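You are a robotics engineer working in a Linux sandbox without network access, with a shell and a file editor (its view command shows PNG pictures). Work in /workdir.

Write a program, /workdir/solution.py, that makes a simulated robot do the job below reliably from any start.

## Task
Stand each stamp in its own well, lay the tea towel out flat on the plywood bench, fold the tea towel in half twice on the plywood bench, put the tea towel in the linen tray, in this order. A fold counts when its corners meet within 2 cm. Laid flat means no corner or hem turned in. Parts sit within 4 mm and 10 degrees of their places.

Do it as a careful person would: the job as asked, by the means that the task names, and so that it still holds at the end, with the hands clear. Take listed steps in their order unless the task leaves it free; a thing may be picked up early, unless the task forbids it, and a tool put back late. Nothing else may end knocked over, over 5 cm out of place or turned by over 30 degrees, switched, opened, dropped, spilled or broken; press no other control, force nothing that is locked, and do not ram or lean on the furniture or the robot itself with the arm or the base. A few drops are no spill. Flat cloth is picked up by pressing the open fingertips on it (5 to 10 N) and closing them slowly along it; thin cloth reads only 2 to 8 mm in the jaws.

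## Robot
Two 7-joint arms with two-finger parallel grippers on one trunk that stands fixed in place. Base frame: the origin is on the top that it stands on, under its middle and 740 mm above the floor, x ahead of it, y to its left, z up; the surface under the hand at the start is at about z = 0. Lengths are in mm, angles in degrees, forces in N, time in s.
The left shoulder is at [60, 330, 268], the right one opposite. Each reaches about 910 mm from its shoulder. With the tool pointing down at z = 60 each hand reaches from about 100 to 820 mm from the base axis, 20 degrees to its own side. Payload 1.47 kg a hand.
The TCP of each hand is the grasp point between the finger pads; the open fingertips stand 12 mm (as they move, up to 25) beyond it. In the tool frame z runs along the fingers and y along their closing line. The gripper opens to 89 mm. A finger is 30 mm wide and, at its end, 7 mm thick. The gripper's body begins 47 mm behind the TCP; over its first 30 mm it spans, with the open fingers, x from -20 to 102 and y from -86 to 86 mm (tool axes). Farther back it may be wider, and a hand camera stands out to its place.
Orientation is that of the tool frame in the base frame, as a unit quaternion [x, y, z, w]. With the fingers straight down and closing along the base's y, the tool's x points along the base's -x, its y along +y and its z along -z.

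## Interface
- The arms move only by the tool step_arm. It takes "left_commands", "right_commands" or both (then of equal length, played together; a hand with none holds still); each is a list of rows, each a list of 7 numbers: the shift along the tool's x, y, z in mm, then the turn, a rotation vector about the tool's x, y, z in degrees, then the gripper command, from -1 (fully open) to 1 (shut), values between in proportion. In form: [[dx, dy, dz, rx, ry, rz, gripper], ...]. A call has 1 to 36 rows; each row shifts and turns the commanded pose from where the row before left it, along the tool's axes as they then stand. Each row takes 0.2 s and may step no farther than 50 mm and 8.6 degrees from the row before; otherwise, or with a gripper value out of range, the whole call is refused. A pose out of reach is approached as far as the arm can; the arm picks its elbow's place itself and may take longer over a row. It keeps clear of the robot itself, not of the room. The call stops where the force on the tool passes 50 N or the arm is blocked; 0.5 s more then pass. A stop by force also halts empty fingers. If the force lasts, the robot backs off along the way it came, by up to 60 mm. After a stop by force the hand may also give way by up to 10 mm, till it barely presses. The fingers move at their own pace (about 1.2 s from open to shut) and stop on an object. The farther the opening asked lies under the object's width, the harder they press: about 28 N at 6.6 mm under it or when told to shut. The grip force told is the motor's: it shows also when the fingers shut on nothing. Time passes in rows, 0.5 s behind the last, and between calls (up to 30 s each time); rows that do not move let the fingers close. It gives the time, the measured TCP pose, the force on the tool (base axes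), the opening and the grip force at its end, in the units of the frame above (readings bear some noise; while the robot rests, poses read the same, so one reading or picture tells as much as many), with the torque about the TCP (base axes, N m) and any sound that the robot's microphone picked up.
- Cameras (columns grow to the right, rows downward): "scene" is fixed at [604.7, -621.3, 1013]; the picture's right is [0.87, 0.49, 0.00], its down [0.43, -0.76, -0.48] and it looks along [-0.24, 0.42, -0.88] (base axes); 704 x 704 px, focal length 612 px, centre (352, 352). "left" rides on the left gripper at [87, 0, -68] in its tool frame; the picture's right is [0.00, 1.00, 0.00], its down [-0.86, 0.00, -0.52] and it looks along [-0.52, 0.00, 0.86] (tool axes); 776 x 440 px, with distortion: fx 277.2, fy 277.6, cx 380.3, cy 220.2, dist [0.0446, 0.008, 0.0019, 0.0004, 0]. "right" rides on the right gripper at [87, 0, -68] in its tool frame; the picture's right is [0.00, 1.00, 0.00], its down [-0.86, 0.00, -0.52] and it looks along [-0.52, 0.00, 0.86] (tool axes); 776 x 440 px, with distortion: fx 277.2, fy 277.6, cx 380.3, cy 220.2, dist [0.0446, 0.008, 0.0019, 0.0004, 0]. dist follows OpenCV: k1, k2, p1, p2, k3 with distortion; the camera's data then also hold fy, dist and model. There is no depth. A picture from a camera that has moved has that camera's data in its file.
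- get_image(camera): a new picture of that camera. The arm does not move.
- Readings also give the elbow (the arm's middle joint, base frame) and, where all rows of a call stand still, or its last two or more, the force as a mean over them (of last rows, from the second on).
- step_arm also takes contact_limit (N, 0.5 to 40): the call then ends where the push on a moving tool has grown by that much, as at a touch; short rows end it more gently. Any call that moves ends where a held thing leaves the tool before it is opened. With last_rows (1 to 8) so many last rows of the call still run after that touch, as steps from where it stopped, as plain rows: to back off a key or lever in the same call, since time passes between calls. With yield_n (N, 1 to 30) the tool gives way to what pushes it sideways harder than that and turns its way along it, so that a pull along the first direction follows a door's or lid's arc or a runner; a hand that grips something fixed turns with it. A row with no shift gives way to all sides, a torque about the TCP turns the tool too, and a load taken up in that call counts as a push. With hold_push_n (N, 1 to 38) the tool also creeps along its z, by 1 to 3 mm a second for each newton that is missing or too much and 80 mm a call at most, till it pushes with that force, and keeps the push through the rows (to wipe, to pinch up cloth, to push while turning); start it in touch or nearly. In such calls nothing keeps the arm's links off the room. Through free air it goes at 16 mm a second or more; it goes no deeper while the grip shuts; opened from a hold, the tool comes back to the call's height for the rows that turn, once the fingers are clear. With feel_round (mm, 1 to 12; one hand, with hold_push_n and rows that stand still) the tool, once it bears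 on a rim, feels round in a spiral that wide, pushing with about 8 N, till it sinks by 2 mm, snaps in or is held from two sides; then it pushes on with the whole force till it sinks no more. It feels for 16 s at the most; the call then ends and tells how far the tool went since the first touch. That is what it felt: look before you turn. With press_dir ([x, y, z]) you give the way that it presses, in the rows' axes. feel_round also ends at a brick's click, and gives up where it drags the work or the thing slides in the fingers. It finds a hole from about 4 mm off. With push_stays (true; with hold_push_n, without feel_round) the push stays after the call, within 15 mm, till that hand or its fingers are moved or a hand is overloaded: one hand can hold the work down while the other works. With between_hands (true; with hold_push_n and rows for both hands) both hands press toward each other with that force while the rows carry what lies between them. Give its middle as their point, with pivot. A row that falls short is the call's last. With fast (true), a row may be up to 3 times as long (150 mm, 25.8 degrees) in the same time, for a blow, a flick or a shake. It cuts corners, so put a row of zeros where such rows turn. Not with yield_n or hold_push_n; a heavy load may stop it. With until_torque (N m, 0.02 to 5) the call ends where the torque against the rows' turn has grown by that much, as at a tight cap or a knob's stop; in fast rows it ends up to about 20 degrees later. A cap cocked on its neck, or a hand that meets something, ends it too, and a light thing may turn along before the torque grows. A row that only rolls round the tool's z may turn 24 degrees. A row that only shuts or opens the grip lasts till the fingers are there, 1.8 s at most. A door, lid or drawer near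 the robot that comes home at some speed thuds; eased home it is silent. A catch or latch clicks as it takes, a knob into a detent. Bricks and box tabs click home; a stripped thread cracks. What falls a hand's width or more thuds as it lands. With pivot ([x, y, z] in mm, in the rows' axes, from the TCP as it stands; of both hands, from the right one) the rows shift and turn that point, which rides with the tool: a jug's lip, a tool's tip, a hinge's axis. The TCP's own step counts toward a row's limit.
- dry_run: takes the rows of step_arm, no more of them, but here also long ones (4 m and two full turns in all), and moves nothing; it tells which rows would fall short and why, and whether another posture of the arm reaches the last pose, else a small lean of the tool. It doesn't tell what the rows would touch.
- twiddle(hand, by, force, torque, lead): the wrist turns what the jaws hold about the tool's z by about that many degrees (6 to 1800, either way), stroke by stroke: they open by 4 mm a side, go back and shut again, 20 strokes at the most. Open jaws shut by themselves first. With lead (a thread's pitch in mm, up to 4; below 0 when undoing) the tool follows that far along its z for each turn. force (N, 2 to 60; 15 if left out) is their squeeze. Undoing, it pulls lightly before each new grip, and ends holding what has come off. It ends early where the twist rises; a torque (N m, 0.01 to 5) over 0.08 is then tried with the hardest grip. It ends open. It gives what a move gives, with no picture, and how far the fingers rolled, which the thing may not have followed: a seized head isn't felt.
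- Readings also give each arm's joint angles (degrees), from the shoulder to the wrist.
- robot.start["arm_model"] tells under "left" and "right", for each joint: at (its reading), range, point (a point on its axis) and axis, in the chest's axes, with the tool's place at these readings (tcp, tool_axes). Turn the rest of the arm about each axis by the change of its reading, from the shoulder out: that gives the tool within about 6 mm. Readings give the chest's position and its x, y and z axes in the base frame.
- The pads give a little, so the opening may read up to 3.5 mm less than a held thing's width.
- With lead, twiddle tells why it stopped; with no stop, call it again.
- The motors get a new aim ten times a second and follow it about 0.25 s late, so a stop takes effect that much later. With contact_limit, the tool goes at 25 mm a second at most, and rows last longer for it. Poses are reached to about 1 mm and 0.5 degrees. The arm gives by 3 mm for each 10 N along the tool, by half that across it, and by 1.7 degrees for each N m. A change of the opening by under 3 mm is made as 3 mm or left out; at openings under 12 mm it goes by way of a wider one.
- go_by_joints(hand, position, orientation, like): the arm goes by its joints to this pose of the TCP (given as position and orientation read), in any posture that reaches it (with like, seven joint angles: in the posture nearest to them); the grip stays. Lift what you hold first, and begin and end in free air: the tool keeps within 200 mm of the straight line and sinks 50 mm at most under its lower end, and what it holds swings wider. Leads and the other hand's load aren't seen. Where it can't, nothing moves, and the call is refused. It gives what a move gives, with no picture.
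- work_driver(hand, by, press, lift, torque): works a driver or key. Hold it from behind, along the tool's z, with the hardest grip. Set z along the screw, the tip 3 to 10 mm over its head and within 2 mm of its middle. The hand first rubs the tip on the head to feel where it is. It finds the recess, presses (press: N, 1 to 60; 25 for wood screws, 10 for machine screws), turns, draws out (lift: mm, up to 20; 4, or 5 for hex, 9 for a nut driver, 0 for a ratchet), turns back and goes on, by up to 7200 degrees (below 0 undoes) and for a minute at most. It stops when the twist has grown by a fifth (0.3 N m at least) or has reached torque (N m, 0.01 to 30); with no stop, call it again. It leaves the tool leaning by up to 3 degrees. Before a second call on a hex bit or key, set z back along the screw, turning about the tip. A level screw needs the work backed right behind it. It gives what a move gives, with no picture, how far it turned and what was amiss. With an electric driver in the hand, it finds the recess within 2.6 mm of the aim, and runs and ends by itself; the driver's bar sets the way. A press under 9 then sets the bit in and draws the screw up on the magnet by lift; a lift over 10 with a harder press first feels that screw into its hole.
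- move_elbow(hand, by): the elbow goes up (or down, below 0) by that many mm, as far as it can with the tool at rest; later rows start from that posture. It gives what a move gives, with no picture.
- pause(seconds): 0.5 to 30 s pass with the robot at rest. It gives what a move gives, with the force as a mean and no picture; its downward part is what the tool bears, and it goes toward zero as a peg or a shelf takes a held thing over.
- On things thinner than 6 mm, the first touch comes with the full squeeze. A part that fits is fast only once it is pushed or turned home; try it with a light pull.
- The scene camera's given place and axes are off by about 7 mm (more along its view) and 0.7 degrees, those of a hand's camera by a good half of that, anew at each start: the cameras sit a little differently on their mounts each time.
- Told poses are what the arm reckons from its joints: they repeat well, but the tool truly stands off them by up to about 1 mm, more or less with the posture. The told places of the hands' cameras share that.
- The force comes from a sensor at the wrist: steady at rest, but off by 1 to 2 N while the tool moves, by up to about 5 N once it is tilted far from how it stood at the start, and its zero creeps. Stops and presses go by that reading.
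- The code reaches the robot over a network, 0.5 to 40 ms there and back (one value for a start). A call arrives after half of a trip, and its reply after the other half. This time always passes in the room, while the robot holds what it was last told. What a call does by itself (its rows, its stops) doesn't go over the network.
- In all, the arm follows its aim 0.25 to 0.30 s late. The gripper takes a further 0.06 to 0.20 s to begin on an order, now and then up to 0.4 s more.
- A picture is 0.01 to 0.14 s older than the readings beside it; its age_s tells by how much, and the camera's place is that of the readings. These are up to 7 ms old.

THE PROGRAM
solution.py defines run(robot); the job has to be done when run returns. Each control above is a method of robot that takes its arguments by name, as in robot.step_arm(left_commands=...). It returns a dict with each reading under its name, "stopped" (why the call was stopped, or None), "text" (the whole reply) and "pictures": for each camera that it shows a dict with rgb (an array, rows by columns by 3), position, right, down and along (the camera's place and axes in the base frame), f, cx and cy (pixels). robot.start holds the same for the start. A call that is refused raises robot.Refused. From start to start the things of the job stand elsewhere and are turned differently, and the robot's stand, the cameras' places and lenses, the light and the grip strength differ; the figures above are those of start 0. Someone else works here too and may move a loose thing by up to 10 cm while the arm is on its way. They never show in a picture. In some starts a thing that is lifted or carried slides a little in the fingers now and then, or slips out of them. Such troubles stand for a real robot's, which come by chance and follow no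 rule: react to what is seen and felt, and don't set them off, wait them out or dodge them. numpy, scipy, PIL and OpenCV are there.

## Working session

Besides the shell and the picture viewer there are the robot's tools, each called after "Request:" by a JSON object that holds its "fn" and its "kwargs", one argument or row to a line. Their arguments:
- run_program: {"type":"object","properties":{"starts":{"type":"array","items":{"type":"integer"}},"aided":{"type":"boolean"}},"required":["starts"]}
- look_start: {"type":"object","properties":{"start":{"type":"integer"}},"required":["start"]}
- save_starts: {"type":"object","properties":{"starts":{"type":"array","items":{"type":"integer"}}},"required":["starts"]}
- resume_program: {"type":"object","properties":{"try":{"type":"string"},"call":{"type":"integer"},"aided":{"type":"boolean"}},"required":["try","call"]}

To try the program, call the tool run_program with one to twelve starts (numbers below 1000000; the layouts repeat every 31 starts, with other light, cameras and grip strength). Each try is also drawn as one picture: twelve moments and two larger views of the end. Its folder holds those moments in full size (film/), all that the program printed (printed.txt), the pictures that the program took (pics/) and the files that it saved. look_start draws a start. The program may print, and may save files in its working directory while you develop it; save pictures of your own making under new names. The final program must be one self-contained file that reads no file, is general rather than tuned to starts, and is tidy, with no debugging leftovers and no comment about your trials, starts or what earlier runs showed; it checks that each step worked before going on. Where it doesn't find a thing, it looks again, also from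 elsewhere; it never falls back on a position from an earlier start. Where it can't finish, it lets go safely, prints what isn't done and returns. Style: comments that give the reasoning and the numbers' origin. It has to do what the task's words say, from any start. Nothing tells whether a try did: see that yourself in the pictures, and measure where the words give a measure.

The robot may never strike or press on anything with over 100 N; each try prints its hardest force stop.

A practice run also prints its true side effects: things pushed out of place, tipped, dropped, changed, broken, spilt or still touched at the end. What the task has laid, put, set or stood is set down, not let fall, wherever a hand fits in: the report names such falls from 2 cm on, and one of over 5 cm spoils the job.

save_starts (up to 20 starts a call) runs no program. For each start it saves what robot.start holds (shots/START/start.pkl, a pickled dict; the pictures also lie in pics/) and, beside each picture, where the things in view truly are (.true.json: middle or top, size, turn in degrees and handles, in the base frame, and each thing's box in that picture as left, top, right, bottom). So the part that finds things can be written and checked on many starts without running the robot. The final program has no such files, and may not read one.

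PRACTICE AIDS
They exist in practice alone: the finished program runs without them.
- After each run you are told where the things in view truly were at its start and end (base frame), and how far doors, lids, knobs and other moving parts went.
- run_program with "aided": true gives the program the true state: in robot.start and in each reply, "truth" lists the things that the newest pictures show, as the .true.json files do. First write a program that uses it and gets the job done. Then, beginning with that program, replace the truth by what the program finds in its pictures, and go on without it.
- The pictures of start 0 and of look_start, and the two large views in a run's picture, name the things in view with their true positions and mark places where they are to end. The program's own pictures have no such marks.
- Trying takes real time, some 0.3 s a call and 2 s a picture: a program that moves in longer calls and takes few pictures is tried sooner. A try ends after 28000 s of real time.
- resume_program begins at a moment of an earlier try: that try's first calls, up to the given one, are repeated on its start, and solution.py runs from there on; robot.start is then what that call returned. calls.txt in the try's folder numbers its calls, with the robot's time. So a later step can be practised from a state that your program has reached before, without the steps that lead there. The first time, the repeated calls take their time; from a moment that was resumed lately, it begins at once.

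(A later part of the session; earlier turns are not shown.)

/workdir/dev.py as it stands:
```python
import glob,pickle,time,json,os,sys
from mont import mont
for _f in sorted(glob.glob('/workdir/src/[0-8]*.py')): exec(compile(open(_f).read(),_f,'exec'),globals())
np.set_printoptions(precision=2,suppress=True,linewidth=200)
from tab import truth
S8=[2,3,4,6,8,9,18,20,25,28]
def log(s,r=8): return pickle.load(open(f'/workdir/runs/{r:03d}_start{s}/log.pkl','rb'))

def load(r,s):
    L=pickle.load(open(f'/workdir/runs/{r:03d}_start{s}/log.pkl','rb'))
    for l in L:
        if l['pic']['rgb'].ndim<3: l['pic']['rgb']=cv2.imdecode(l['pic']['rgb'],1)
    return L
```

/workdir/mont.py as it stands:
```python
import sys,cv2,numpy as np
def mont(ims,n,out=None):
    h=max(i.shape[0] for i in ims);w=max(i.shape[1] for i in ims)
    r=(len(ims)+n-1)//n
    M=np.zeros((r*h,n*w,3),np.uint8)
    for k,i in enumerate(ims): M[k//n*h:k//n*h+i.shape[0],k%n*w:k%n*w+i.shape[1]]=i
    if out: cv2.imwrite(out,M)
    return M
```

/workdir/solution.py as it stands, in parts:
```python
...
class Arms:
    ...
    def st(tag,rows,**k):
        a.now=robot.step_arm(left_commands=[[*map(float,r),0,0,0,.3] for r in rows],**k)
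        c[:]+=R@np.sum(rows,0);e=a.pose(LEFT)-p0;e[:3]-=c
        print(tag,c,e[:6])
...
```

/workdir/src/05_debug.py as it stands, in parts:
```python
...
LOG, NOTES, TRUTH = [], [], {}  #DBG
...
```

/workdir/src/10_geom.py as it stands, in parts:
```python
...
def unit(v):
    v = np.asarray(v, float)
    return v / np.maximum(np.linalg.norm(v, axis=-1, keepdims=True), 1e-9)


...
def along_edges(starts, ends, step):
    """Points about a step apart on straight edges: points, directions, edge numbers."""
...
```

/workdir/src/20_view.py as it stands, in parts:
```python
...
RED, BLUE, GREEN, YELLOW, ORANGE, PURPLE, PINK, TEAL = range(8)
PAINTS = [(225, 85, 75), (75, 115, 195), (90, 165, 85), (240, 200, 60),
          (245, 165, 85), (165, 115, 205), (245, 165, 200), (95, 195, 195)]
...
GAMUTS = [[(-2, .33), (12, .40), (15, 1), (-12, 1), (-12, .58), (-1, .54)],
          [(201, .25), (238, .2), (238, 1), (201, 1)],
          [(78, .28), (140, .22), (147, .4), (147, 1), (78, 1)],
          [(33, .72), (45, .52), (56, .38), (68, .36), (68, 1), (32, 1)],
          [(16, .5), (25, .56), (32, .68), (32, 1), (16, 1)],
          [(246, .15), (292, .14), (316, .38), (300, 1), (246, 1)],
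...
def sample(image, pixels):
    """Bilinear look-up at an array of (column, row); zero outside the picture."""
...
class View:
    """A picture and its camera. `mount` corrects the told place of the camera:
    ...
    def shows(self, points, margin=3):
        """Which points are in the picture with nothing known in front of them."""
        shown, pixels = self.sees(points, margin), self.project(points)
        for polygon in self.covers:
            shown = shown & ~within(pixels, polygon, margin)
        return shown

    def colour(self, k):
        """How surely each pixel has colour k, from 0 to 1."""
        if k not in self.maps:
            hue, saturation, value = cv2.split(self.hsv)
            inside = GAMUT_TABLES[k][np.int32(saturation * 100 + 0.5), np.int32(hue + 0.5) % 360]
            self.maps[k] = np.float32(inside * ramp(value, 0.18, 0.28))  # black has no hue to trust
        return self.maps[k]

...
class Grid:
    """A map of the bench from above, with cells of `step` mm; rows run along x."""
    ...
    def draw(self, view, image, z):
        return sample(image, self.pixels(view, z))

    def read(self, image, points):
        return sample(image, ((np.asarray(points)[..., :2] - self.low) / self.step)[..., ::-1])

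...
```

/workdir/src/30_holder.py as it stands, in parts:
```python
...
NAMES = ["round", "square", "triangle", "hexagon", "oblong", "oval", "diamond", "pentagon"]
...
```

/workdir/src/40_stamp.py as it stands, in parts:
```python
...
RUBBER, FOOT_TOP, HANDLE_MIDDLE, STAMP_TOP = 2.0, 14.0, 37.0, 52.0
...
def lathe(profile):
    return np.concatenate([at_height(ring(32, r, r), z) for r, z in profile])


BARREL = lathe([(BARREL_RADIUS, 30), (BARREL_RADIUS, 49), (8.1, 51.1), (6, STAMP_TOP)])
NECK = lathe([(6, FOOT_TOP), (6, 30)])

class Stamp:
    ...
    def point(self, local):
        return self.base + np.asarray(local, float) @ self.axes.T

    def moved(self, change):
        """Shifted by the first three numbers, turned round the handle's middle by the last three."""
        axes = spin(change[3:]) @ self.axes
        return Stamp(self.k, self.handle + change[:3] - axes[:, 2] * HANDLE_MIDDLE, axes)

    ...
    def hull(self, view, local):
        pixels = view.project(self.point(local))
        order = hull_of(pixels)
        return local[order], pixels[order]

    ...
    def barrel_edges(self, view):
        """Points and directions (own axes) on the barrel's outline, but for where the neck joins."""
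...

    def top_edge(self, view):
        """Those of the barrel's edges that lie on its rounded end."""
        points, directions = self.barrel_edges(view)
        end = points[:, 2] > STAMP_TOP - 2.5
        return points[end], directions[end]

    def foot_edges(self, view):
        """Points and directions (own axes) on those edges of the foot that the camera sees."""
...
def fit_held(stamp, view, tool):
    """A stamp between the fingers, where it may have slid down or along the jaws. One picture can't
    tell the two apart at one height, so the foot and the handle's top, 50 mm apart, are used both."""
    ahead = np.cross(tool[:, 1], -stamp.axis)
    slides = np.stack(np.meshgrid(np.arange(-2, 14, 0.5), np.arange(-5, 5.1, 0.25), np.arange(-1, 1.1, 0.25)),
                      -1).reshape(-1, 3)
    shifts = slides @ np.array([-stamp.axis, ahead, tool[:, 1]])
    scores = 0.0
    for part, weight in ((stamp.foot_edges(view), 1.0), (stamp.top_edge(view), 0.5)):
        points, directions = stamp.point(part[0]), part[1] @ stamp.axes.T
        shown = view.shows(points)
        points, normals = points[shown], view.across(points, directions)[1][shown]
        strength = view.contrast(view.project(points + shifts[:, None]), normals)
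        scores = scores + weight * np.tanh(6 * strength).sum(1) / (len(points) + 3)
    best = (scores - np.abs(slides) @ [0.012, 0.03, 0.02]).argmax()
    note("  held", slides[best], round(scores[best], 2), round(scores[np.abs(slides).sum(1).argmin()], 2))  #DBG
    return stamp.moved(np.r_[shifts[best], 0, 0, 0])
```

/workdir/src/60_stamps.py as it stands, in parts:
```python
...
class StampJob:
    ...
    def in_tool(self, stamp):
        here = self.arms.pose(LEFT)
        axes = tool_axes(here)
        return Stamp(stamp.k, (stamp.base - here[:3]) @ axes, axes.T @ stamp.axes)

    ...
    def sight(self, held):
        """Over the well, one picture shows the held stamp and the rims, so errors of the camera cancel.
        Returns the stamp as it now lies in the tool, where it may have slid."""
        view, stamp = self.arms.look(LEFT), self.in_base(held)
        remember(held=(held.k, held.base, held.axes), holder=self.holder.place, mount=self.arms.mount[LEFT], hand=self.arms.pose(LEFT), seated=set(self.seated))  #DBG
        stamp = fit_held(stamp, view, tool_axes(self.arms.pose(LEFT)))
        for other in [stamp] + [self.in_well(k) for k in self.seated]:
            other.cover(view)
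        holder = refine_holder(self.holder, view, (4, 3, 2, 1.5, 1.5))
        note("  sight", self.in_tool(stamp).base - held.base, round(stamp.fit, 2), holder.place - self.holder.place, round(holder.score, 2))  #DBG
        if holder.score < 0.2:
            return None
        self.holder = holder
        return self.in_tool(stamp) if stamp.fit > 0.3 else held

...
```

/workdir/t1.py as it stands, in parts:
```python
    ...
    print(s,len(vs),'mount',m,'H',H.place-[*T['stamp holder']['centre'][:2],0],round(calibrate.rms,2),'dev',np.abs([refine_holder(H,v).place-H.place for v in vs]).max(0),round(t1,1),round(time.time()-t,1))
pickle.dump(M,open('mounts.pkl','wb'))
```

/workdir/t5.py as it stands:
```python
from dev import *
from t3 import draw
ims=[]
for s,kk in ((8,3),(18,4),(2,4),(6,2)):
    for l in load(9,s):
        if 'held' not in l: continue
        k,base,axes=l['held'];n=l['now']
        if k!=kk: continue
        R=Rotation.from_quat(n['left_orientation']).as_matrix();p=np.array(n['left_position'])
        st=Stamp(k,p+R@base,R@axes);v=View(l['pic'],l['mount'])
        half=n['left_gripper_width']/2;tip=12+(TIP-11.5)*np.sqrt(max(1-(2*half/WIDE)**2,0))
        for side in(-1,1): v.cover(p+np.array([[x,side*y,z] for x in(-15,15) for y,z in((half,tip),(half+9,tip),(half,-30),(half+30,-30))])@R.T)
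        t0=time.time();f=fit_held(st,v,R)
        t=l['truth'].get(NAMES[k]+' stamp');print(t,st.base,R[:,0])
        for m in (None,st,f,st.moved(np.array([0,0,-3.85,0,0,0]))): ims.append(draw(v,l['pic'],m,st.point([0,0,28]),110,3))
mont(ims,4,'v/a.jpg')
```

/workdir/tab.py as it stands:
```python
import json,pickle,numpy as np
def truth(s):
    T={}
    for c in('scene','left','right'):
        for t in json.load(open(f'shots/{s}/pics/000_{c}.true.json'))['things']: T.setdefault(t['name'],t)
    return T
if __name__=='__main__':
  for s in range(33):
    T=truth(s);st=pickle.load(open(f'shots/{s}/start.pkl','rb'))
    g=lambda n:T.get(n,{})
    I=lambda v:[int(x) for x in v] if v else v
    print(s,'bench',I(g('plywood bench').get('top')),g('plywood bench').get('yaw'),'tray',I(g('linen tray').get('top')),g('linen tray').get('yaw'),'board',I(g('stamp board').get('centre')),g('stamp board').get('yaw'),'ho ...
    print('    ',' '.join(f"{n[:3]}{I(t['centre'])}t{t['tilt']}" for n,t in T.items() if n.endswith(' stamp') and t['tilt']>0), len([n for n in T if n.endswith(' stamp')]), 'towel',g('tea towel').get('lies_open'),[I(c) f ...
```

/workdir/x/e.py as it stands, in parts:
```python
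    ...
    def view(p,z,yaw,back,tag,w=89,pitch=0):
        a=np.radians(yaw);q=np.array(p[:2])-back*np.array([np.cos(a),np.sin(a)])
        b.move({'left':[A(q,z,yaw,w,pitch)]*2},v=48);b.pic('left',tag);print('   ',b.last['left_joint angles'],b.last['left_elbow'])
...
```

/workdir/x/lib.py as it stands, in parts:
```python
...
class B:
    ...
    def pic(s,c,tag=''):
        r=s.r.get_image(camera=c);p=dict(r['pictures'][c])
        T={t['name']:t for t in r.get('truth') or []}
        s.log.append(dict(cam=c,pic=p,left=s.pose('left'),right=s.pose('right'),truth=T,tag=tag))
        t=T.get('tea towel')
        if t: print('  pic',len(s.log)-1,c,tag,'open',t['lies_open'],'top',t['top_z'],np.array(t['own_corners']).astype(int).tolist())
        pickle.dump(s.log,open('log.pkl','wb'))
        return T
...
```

View /workdir/v/a.jpg

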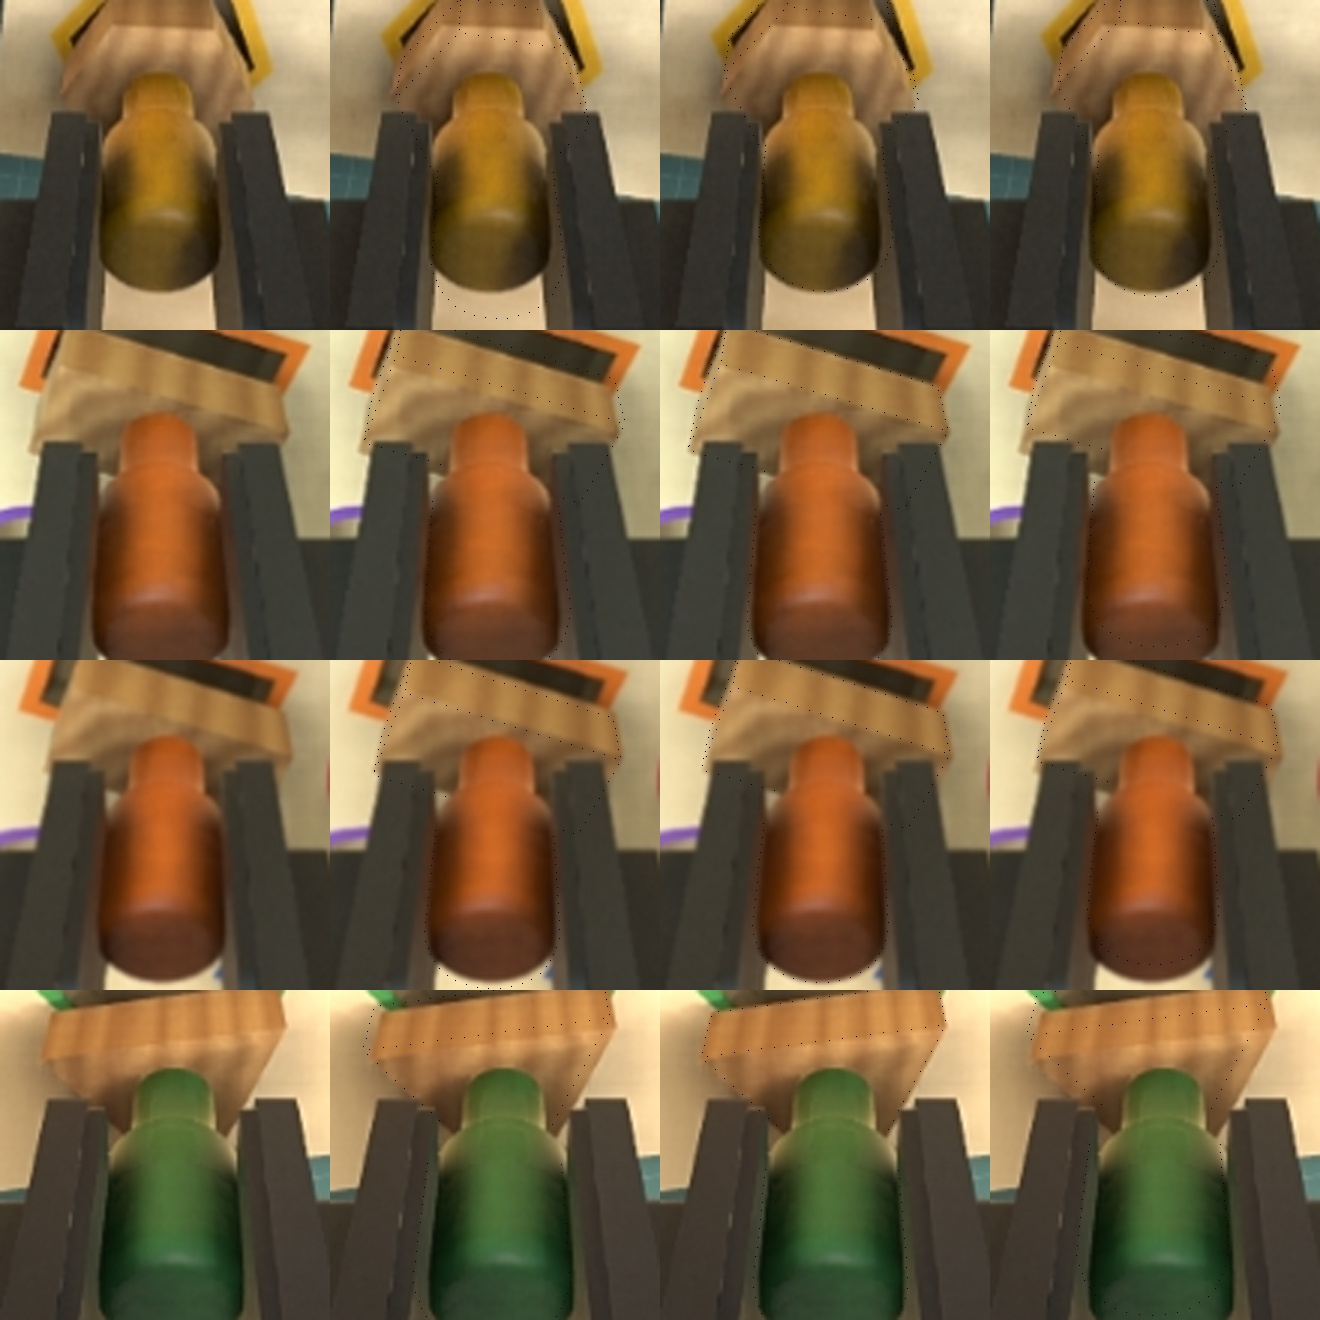

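```bash
cd /workdir && python3 - <<'E'
s=open('src/40_stamp.py').read()
s=s.replace("NECK = lathe([(6, FOOT_TOP), (6, 30)])","NECK = lathe([(5.4, FOOT_TOP), (5.4, 30)])")
s=s.replace('''    def top_edge(self, view):
        """Those of the barrel's edges that lie on its rounded end."""
        points, directions = self.barrel_edges(view)
        end = points[:, 2] > STAMP_TOP - 2.5
        return points[end], directions[end]
''','''    def end_edge(self, view, part, z):
        """Points and directions (own axes) on the outline of the neck or barrel, at its end of height z."""
        corners = self.hull(view, part)[0]
        points, directions, _ = along_edges(corners, np.roll(corners, -1, 0), 1.0)
        end = np.abs(points[:, 2] - z) < 2.5
        return points[end], directions[end]
''')
s=s.replace("for part, weight in ((stamp.foot_edges(view), 1.0), (stamp.top_edge(view), 0.5)):","for part, weight in ((stamp.foot_edges(view), 1.0), (stamp.end_edge(view, NECK, FOOT_TOP), 0.7),\n                         (stamp.end_edge(view, BARREL, STAMP_TOP), 0.5)):")
open('src/40_stamp.py','w').write(s)
s=open('t5.py').read()
s=s.replace("for s,kk in ((8,3),(18,4),(2,4),(6,2)):","for s in (2,6,8,18):").replace("        if k!=kk: continue\n","").replace(";print(t,st.base,R[:,0])",";print(s,NAMES[k][:5],NOTES[-1],t and (st.point([-5.25*(k==2),0,26])-t['centre'])@R)").replace("for m in (None,st,f,st.moved(np.array([0,0,-3.85,0,0,0]))): ims.append(draw(v,l['pic'],m,st.point([0,0,28]),110,3))","ims.append(draw(v,l['pic'],f,st.point([0,0,22]),110,2))").replace("mont(ims,4","mont(ims,7")
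open('t5.py','w').write(s)
E
python3 t5.py
```

```text
2 round   held [1.   0.   0.75] 1.53 1.33 [-0.72  0.28 -0.23]
2 squar   held [-1.    0.    0.75] 1.52 1.17 [ 0.7  -0.13 -0.12]
2 trian   held [ 0.   -0.75  1.  ] 1.5 1.18 [7.64 5.31 0.17]
2 hexag   held [ 0.   -1.    0.75] 1.39 1.08 [ 0.27 -0.44 -0.94]
2 oblon   held [0.   1.25 0.  ] 1.41 0.87 [-0.2   0.21 -0.45]
2 oval   held [ 0.   -0.25  0.  ] 1.5 1.49 [-0.66  0.04 -0.14]
2 diamo   held [ 0.   -0.25  1.  ] 1.31 0.94 [-0.12  0.2  -0.38]
2 penta   held [1.   0.   0.25] 1.44 1.23 [-0.46 -1.77 -0.32]
6 round   held [ 0.5  -0.25  1.  ] 1.45 1.0 [ 0.41 -0.03  0.39]
6 trian   held [ 0.5 -1.5  1. ] 1.48 0.93 [ 0.52  0.03 -0.85]
6 hexag   held [ 0.5  -1.5   0.25] 1.27 0.91 [ 0.44  0.05 -0.85]
8 round   held [ 0.   -0.25 -0.75] 1.54 1.42 [-0.33 -0.04 -0.15]
8 trian   held [ 0.    0.25 -0.5 ] 1.47 1.37 [-0.9  -0.22 -0.29]
8 oblon   held [ 0.   0.  -0.5] 1.52 1.43 [-1.35 -0.27  0.41]
8 oval   held [ 0.    0.   -0.75] 1.59 1.53 [-1.16 -0.33  0.63]
8 diamo   held [ 0.    0.   -0.75] 1.32 1.2 [-1.15 -0.06 -0.31]
8 penta   held [ 0.   -0.25 -0.75] 1.56 1.49 [ 0.16  1.12 -0.11]
8 squar   held [ 0.  0. -1.] 1.62 1.52 [-0.82 -0.18  0.14]
8 hexag   held [ 4.5  0.  -0.5] 1.33 0.71 [-0.48 -0.29 -3.85]
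18 round   held [ 0.5  -0.25 -0.25] 1.59 1.53 [1.1  0.05 0.05]
18 squar   held [ 0.   0.  -0.5] 1.56 1.48 [ 0.87  0.15 -0.02]
18 trian   held [ 0.    0.   -0.75] 1.47 1.33 [ 0.57  0.35 -0.01]
18 hexag   held [ 0.5  0.  -0.5] 1.4 1.23 [-0.3  -0.35  0.06]
18 oblon   held [ 0.   -1.25 -1.  ] 1.43 0.88 [1.   0.42 0.14]
18 oval   held [ 0.5   0.   -0.75] 1.58 1.34 [-0.35 -0.27  0.62]
18 diamo   held [ 0.5   0.   -0.25] 1.44 1.25 [ 0.72 -0.17 -0.4 ]
18 penta   held [ 0.5  -0.25 -0.75] 1.52 1.32 [ 2.27 -0.38 -0.79]
```

```bash
cd /workdir && python3 - <<'E'
s=open('src/40_stamp.py').read()
s=s.replace("np.arange(-1, 1.1, 0.25))","np.arange(-1.5, 1.6, 0.25))")
s=s.replace("    return stamp.moved(np.r_[shifts[best], 0, 0, 0])\n","    return stamp.moved(np.r_[shifts[best], 0, 0, 0]) if scores[best] > 0.9 else stamp\n")
open('src/40_stamp.py','w').write(s)
s=open('src/60_stamps.py').read()
s=s.replace("round(stamp.fit, 2), holder.place - self.holder.place","holder.place - self.holder.place").replace("return self.in_tool(stamp) if stamp.fit > 0.3 else held","return self.in_tool(stamp)")
open('src/60_stamps.py','w').write(s)
E
cat > t6.py <<'E'
from dev import *
M=pickle.load(open('mounts.pkl','rb'))
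ims=[]
for s in S8[:8]:
    l=[l for l in log(s) if l['tag']=='towel'][0];v=View(l['pic'],M[s][0])
    t=truth(s)['tea towel'];c=np.mean(t['own_corners'],0)[:2]
    g=Grid(c-[220,190],c+[220,190],1.0)
    im=np.ascontiguousarray(g.draw(v,np.asarray(l['pic']['rgb']),15)[...,::-1])
    for i,p in enumerate(t['own_corners']):
        q=(np.array(p[:2])-g.low)/g.step;cv2.circle(im,(int(q[1]),int(q[0])),3,(0,0,0),-1);cv2.putText(im,f"{i}:{p[2]:.0f}",(int(q[1]),int(q[0])),0,.4,(0,0,255))
    ims.append(im[::-1,::-1])
print(t)
mont(ims,4,'v/a.jpg')
E
python3 t6.py; cat runs/006_start16/printed.txt | cut -c1-220 | head -70
```

```text
{'name': 'tea towel', 'centre': [435.0, -127.0, 14.0], 'corners': [[612.0, -187.0, 8.0], [526.0, -15.0, 1.0], [280.0, -48.0, 15.0], [317.0, -185.0, 37.0]], 'top_z': 55.0, 'own_corners': [[595.0, -131.0, 1.0], [545.0, -39.0, 25.0], [286.0, -81.0, 1.0], [320.0, -181.0, 8.0]], 'lies_open': 0.37, 'box': [301, 312, 467, 470]}
  pic 0 scene start open 0.41 top 47.0 [[552, -70, 1], [483, 11, 35], [230, -67, 1], [286, -173, 1]]
 t 5.4 5.0  l[468.0, 5.7, 169.5, -347.8] w39.9 F[0.1, -0.1, 0.1] r[244.8, -42.6, 170.3, -167.7] w39.3 F[0.0, -0.2, -0.1]
down t 6.9 3.8  l[467.9, 6.4, 28.7, -347.8] w39.9 F[0.0, -0.2, 0.7] r[244.1, -41.2, 29.6, -168.2] w39.3 F[-0.1, -0.1, 0.2]
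press t 8.0 4.1  l[469.2, 4.5, 27.2, -347.9] w40.5 F[-1.9, -0.1, 6.7] r[245.0, -40.8, 25.9, -168.2] w39.9 F[-0.9, -2.1, 9.1]
close t 13.6 30.3  l[470.4, 4.9, 28.6, -347.9] w2.7 F[-0.5, -0.2, 7.5] r[246.5, -40.2, 28.2, -168.2] w2.7 F[0.2, -0.3, 6.9]
  pic 1 left  open 0.43 top 43.0 [[553, -70, 1], [484, 8, 15], [227, -44, 1], [286, -173, 1]]
  pic 2 right  open 0.43 top 43.0 [[553, -70, 1], [484, 8, 15], [227, -44, 1], [286, -173, 1]]
lift t 17.3 26.2  l[470.8, 28.9, 340.3, -269.8] w2.4 F[-0.2, -0.1, -0.5] r[470.1, -197.9, 341.1, -90.2] w2.7 F[0.0, 0.2, -0.2]
stretch t 19.3 8.6 stopped in row 7 (left hand): the force on the tool changed by as much as was asked; the commanded pose now lies on the row's line, as far along as the tool got l[469.5, 50.6, 343.3, -270.1] w2.4 F[0.1
  pic 3 scene hang open 0.13 top 339.0 [[409, 172, 112], [470, 59, 331], [463, -252, 300], [453, -85, 1]]
lay t 25.8 31.1  l[216.4, 47.5, 35.7, -270.0] w2.4 F[0.1, -0.2, -0.2] r[216.6, -217.6, 36.3, -90.2] w2.7 F[0.2, -0.3, 1.5]
  pic 4 scene laid open 0.7 top 34.0 [[440, 182, 30], [216, 55, 24], [202, -251, 1], [484, -83, 1]]
open t 28.2 9.3  l[209.0, 47.4, 37.8, -269.8] w44.7 F[0.3, -0.1, -0.2] r[209.3, -217.8, 37.2, -90.2] w44.7 F[0.0, -0.2, 0.1]
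away t 30.7 4.5  l[330.9, 299.2, 250.3, -269.8] w44.7 F[-0.2, 0.0, -0.2] r[329.6, -300.4, 250.5, -89.7] w44.7 F[0.1, 0.0, -0.1]
  pic 5 scene c1 open 0.71 top 35.0 [[438, 183, 31], [198, 54, 8], [193, -247, 1], [484, -83, 1]]
 t 33.0 2.6  l[417.0, 161.4, 169.9, -260.7] w37.5 F[-0.3, 0.0, -0.3] r[458.1, -68.7, 170.2, -80.2] w34.8 F[0.0, -0.2, 0.1]
down t 34.5 3.9 stopped in row 4 (left hand): the force on the tool passed its limit at 50 N (the readings are from after the stop); the commanded pose is now the measured one l[420.6, 159.8, 53.3, -260.3] w33.6 F[1.4, 0
press t 35.7 4.1  l[420.8, 159.8, 53.1, -260.3] w33.6 F[0.2, 0.2, 7.2] r[457.7, -69.9, 41.2, -80.2] w34.8 F[0.1, -0.2, -0.1]
close t 41.2 24.1  l[420.3, 159.6, 53.3, -260.2] w2.7 F[0.4, 0.1, 7.1] r[458.3, -69.1, 25.2, -80.2] w0.0 F[-0.9, -1.4, 8.5]
  pic 6 left  open 0.71 top 40.0 [[429, 181, 27], [175, 49, 1], [194, -247, 1], [484, -83, 1]]
  pic 7 right  open 0.71 top 40.0 [[429, 181, 27], [175, 49, 1], [194, -247, 1], [484, -83, 1]]
lift t 44.3 12.8  l[469.9, 31.4, 341.1, -270.2] w2.7 F[0.0, -0.1, -0.5] r[469.4, -203.4, 341.3, -90.2] w0.0 F[0.4, -0.4, 0.0]
stretch t 46.3 6.5  l[469.2, 64.7, 345.0, -270.0] w2.7 F[0.1, -0.3, -0.4] r[470.6, -234.8, 345.2, -90.2] w0.0 F[-0.1, -0.2, 0.2]
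  pic 8 scene hang open 0.34 top 332.0 [[479, 83, 309], [349, 117, 1], [256, -180, 1], [458, 73, 68]]
lay t 51.3 22.8  l[215.5, 60.4, 35.3, -270.0] w2.7 F[0.4, -0.2, 0.2] r[216.0, -233.9, 35.0, -89.7] w0.0 F[0.3, 0.0, 0.2]
  pic 9 scene laid open 0.38 top 38.0 [[228, 79, 2], [360, 128, 1], [276, -170, 1], [470, 81, 9]]
open t 54.0 9.4  l[209.6, 61.5, 38.5, -269.8] w44.4 F[0.1, -0.1, -0.5] r[209.2, -231.9, 37.1, -90.1] w44.7 F[0.1, -0.1, -0.1]
away t 56.3 4.7  l[330.1, 298.9, 249.8, -270.2] w44.4 F[0.1, 0.3, 0.0] r[332.0, -299.6, 250.5, -90.0] w44.7 F[0.0, -0.3, 0.0]
  pic 10 scene c2 open 0.39 top 38.0 [[212, 77, 3], [360, 128, 1], [276, -170, 1], [471, 81, 9]]
 t 59.1 3.3  r[399.4, -84.1, 278.7, 0.3] w88.8 F[0.2, -0.1, -0.1]
  pic 11 right  open 0.39 top 38.0 [[212, 77, 3], [360, 128, 1], [276, -170, 1], [471, 81, 9]]
```

View /workdir/v/a.jpg

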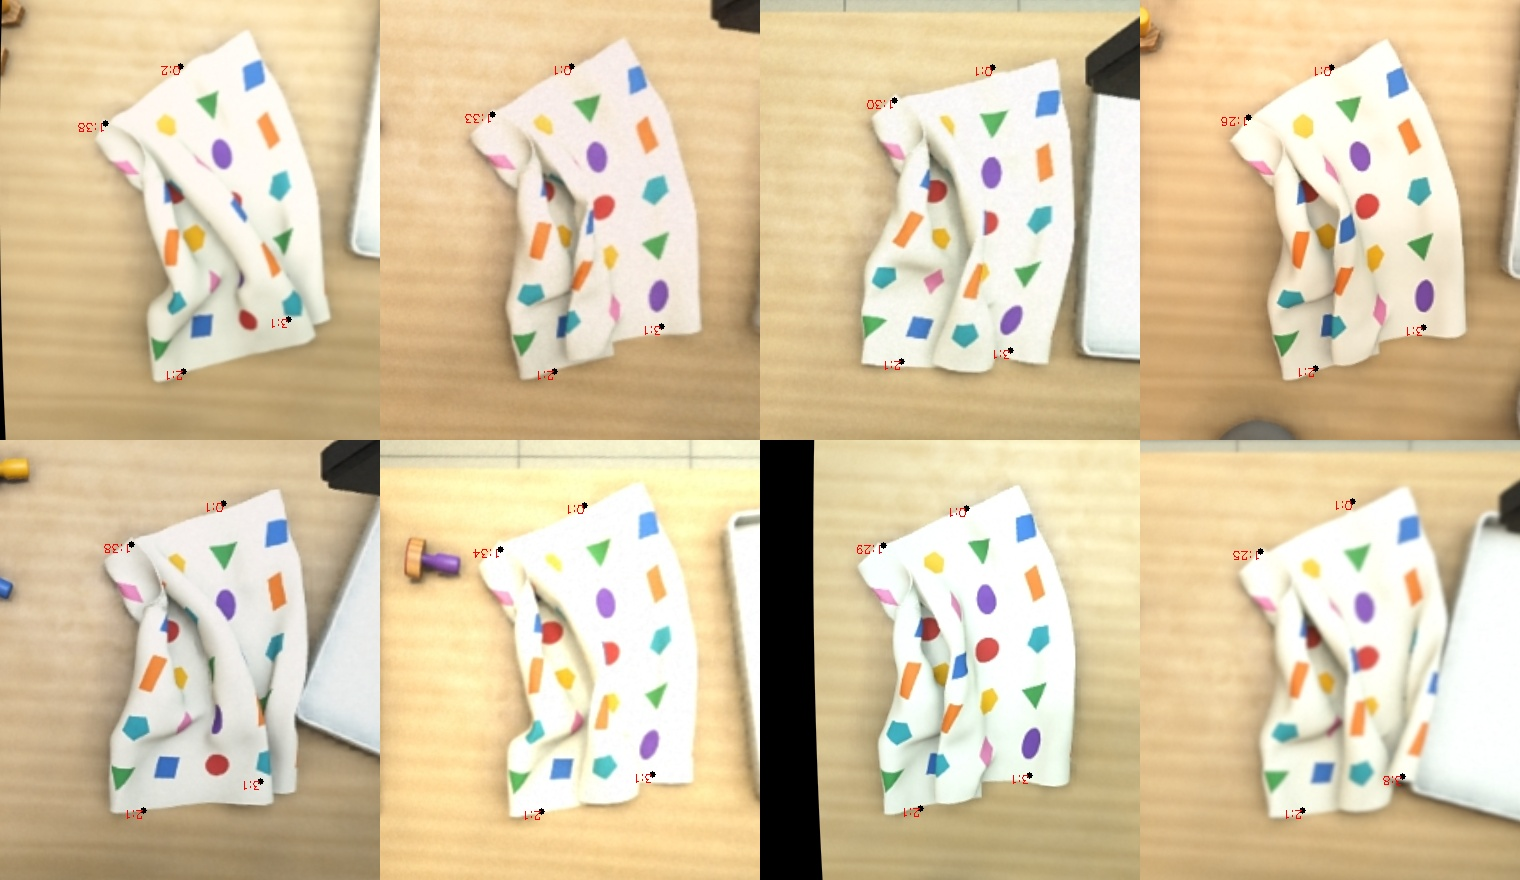

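View /workdir/runs/006_start16/film.png

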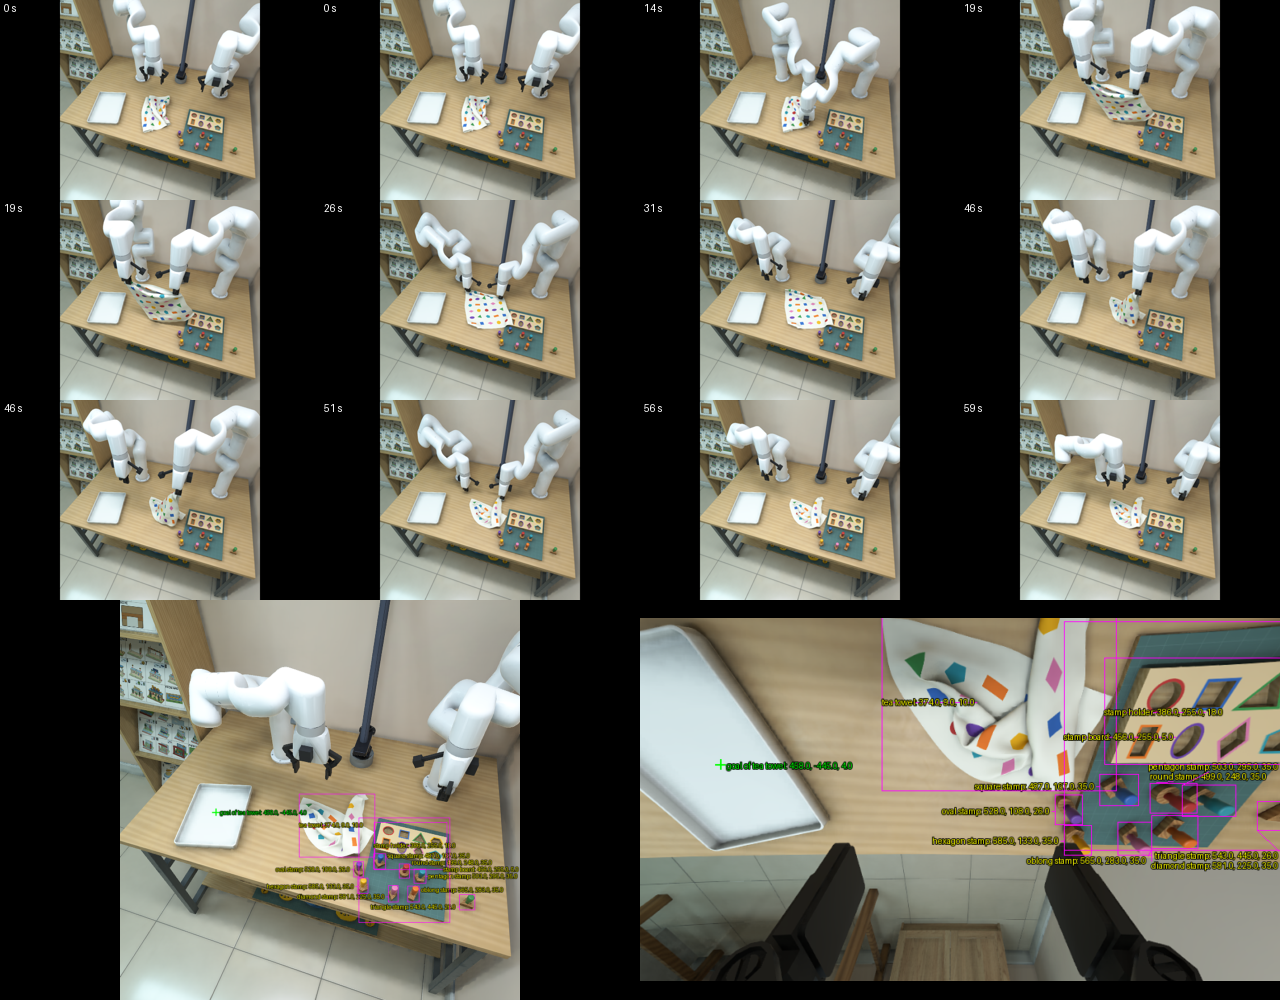

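```bash
cd /workdir && cat > src/70_towel.py <<'E'


# ---------------------------------------------------------------- seeing the towel

# The towel's own axes: u along its long hems, v along its short ones, from its middle. Both faces
# bear 7 by 5 shapes, and their colour steps on by one in a row and by three in a column.
TOWEL = np.array([416.0, 298.0])
CELLS = np.array([(column, row) for column in range(7) for row in range(5)])
SPOTS = (CELLS - [3, 2]) * [55.3, 56.0]
INKS = (CELLS @ [1, 3]) % 8
INK_AREAS = np.array([400.0] * 8)


def find_shapes(view, z=2.0):
    """The coloured shapes on pale ground that a picture shows: places, colours, shares in sight."""
    found = []
    saturation = view.hsv[..., 1]
    for k in range(8):
        mask = cv2.morphologyEx(np.uint8(view.colour(k) > 0.5), cv2.MORPH_OPEN, np.ones((3, 3)))
        for border in cv2.findContours(mask, cv2.RETR_EXTERNAL, cv2.CHAIN_APPROX_NONE)[0]:
            pixels = border[:, 0].astype(float)
            if not 12 < len(pixels) < 200:
                continue
            middle = pixels.mean(0)
            outward = unit(pixels - middle)
            rays = view.rays(pixels + 0.5 * outward)
            if rays[:, 2].max() > -0.4:
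                continue
            moments = cv2.moments(np.float32(view.position[:2] + rays[:, :2] * (z - view.position[2]) / rays[:, 2:]))
            paleness = np.median(sample(saturation, pixels + 4 * outward))
            if moments["m00"] > 50:
                found.append((moments["m10"] / moments["m00"], moments["m01"] / moments["m00"], k,
                              moments["m00"] / INK_AREAS[k], paleness))
    return np.array(found).reshape(-1, 5)
E
cat > t6.py <<'E'
from dev import *
M=pickle.load(open('mounts.pkl','rb'))
ims=[];A=[[] for _ in range(8)]
for s in S8:
    l=[l for l in log(s) if l['tag']=='towel'][0];v=View(l['pic'],M[s][0])
    t=truth(s)['tea towel'];c=np.mean(t['own_corners'],0)[:2]
    g=Grid(c-[200,170],c+[200,130],.8)
    im=np.ascontiguousarray(g.draw(v,np.asarray(l['pic']['rgb']),2)[...,::-1][::-1,::-1])
    t0=time.time();F=find_shapes(v)
    for x,y,k,a,p in F:
        q=(np.array([x,y])-g.low)/g.step;q=(int(im.shape[1]-1-q[1]),int(im.shape[0]-1-q[0]))
        cv2.putText(im,f"{'RBGYOVPT'[int(k)]}{a*40:.0f}/{p*100:.0f}",(q[0]-15,q[1]),0,.35,(0,0,0))
    print(s,len(F),(np.linalg.norm(F[:,:2]-c,axis=1)<220).sum(),round(time.time()-t0,2))
    ims.append(im)
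mont(ims,5,'v/a.jpg')
E
python3 t6.py
```

```text
2 21 19 0.12
3 24 20 0.07
4 22 21 0.08
6 27 23 0.07
8 19 18 0.07
9 19 19 0.07
18 23 23 0.07
20 20 18 0.06
25 22 19 0.09
28 18 16 0.06
```

View /workdir/v/a.jpg

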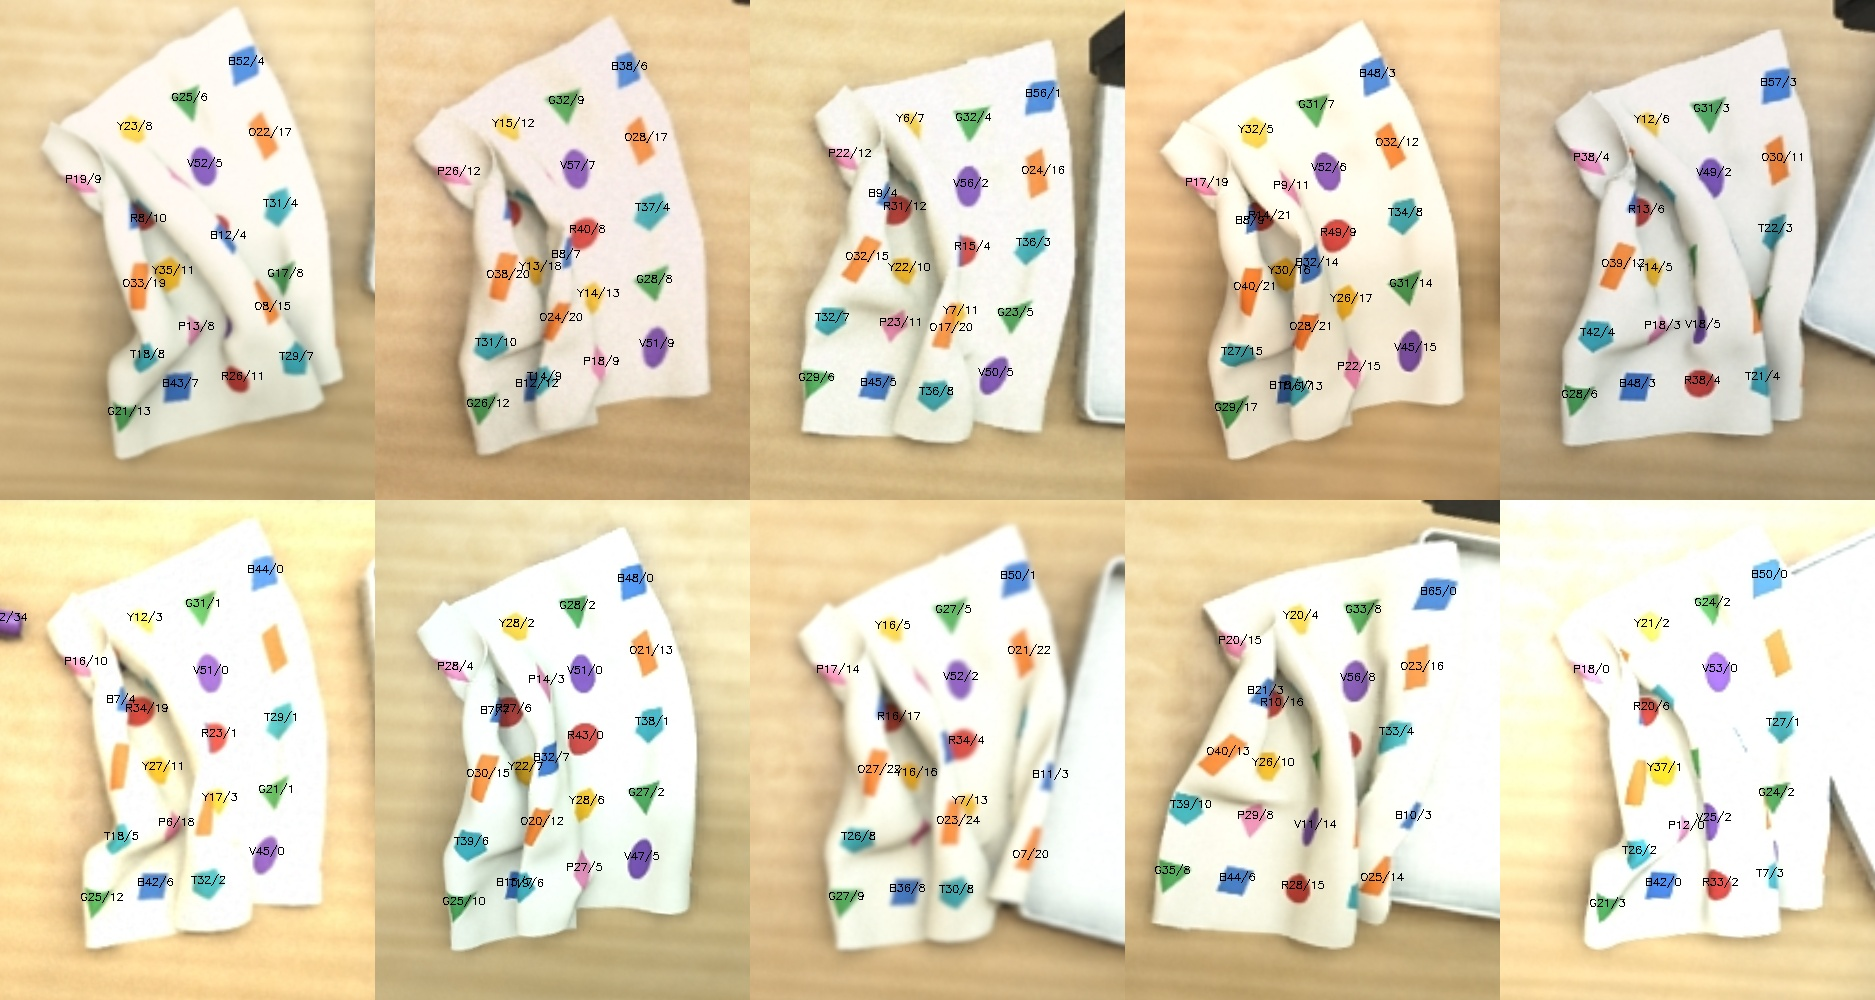

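```bash
cd /workdir && cat > t6.py <<'E'
from dev import *
import matplotlib;matplotlib.use('Agg')
E
python3 t6.py; cat > t6.py <<'E'
from dev import *
# colour of small saturated blobs on the towel in all start shots
P=[]
for s in range(40):
    st=pickle.load(open(f'shots/{s}/start.pkl','rb'));t=truth(s)['tea towel'];c=np.mean(t['own_corners'],0)[:2]
    for cam in ('right','left','scene'):
        v=View(st['pictures'][cam]);g=Grid(c-200,c+200,1.5)
        im=g.draw(v,v.rgb,5);hsv=cv2.cvtColor(im/255,cv2.COLOR_RGB2HSV);S=hsv[...,1]*(hsv[...,2]>.3)
        top=cv2.morphologyEx(S,cv2.MORPH_TOPHAT,cv2.getStructuringElement(cv2.MORPH_ELLIPSE,(25,25)))
        n,lab,stats,cen=cv2.connectedComponentsWithStats(np.uint8(top>.17))
        for i in range(1,n):
            m=lab==i
            if not 250<stats[i,4]*2.25<1000: continue
            ring_=cv2.dilate(np.uint8(m),np.ones((7,7)))>cv2.dilate(np.uint8(m),np.ones((3,3)))
            if np.percentile(S[ring_],80)>.22 or np.percentile(hsv[...,2][ring_],10)<.5: continue
            core=m&(top>.75*top[m].max())
            if np.ptp((hsv[...,0][core]+30)%360)>20: continue
            P.append((*cv2.cvtColor(np.float32(im[core].mean(0))[None,None]/255,cv2.COLOR_RGB2HSV)[0,0],*im[core].mean(0),cam=='scene'))
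P=np.array(P);print(len(P))
im=np.full((500,1480,3),128,np.uint8)
for k,gm in enumerate(GAMUTS):
    for sh in(0,360): cv2.polylines(im,[np.int32([[((h+sh+25))*4,500-s*500] for h,s in gm]),np.int32([[((h-sh+25))*4,500-s*500] for h,s in gm])],True,PAINTS[k][::-1])
for h,s,v,r,g,b,sc in P:
    cv2.circle(im,(int((h+25)%360*4),int(500-s*500)),3,(int(b),int(g),int(r)),-1)
    if v>.98: cv2.circle(im,(int((h+25)%360*4),int(500-s*500)),4,(0,0,0),1)
cv2.imwrite('v/a.png',im)
E
python3 t6.py
```

```text
959Traceback (most recent call last):
  File "/workdir/t6.py", line 2, in <module>
    import matplotlib;matplotlib.use('Agg')
    ^^^^^^^^^^^^^^^^^
ModuleNotFoundError: No module named 'matplotlib'
```

View /workdir/v/a.png

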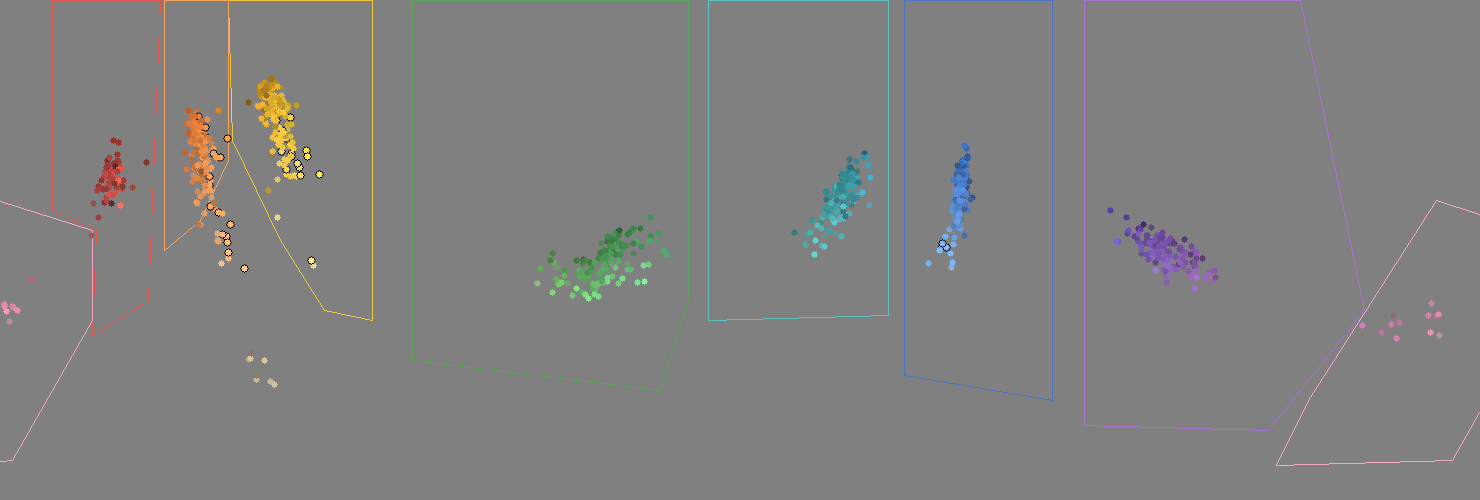

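```bash
cd /workdir && cat > src/70_towel.py <<'E'


# ---------------------------------------------------------------- seeing the towel

# The towel's own axes: u along its long hems, v along its short ones, from its middle. Both faces
# bear 7 by 5 shapes, and their colour steps on by one in a row and by three in a column.
TOWEL = np.array([416.0, 298.0])
CELLS = np.array([(column, row) for column in range(7) for row in range(5)])
SPOTS = (CELLS - [3, 2]) * [55.3, 56.0]
INKS = (CELLS @ [1, 3]) % 8
INK_HUES = [(352, 15), (200, 240), (72, 149), (38, 72), (15, 38), (240, 298), (298, 352), (149, 200)]
INK_AREAS = np.array([500.0, 500, 330, 450, 400, 480, 350, 400])
BENCH_MAP = Grid([30, -520], [760, 420], 1.5)


def find_shapes(view, z=2.0):
    """The print's shapes in a picture: rows of x, y, colour and the share of the shape that shows."""
    hue, saturation, value = cv2.split(cv2.cvtColor(BENCH_MAP.draw(view, view.rgb, z) / 255, cv2.COLOR_RGB2HSV))
    saturation *= value > 0.2
    ground = cv2.morphologyEx(saturation, cv2.MORPH_OPEN, cv2.getStructuringElement(cv2.MORPH_ELLIPSE, (23, 23)))
    ink = saturation - ground
    # Half of a shape's strength marks its true border, however blurred the picture is.
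    inked = (ink > 0.5 * cv2.dilate(ink, np.ones((7, 7)))) & (ink > 0.1) & (ground < 0.33)
    found = []
    for k, (low, high) in enumerate(INK_HUES):
        mask = cv2.morphologyEx(np.uint8(inked & ((hue - low) % 360 < (high - low) % 360)),
                                cv2.MORPH_OPEN, np.ones((3, 3)))
        count, labels, boxes, middles = cv2.connectedComponentsWithStats(mask)
        for i in range(1, count):
            column, row, width, height, area = boxes[i]
            share = area * BENCH_MAP.step ** 2 / INK_AREAS[k]
            patch = np.s_[row:row + height, column:column + width]
            strength = saturation[patch][labels[patch] == i].max()
            if 0.2 < share < 1.9 and max(width, height) < 36 and strength > (0.48 if k in (YELLOW, ORANGE) else 0.22):
                found.append((*BENCH_MAP.low + BENCH_MAP.step * middles[i, ::-1], k, share))
    return np.array(found).reshape(-1, 4)
E
cat > t6.py <<'E'
from dev import *
M=pickle.load(open('mounts.pkl','rb'))
ims=[];A=[[] for _ in range(8)]
for s in S8:
    l=[l for l in log(s) if l['tag']=='towel'][0];v=View(l['pic'],M[s][0])
    t=truth(s)['tea towel'];c=np.mean(t['own_corners'],0)[:2]
    g=Grid(c-[200,170],c+[200,130],.8)
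    im=np.ascontiguousarray(g.draw(v,np.asarray(l['pic']['rgb']),2)[...,::-1][::-1,::-1])
    t0=time.time();F=find_shapes(v)
    for x,y,k,a in F:
        q=(np.array([x,y])-g.low)/g.step;q=(int(im.shape[1]-1-q[1]),int(im.shape[0]-1-q[0]))
        cv2.putText(im,f"{'RBGYOVPT'[int(k)]}{a*100:.0f}",(q[0]-15,q[1]),0,.4,(0,0,0))
    print(s,len(F),(np.linalg.norm(F[:,:2]-c,axis=1)<220).sum(),round(time.time()-t0,2))
    ims.append(im)
mont(ims,5,'v/a.jpg')
E
python3 t6.py
```

```text
2 22 19 0.54
3 25 19 0.61
4 26 19 0.5
6 23 22 0.46
8 22 20 0.21
9 19 19 0.22
18 22 22 0.2
20 23 20 0.1
25 27 19 0.12
28 28 21 0.11
```

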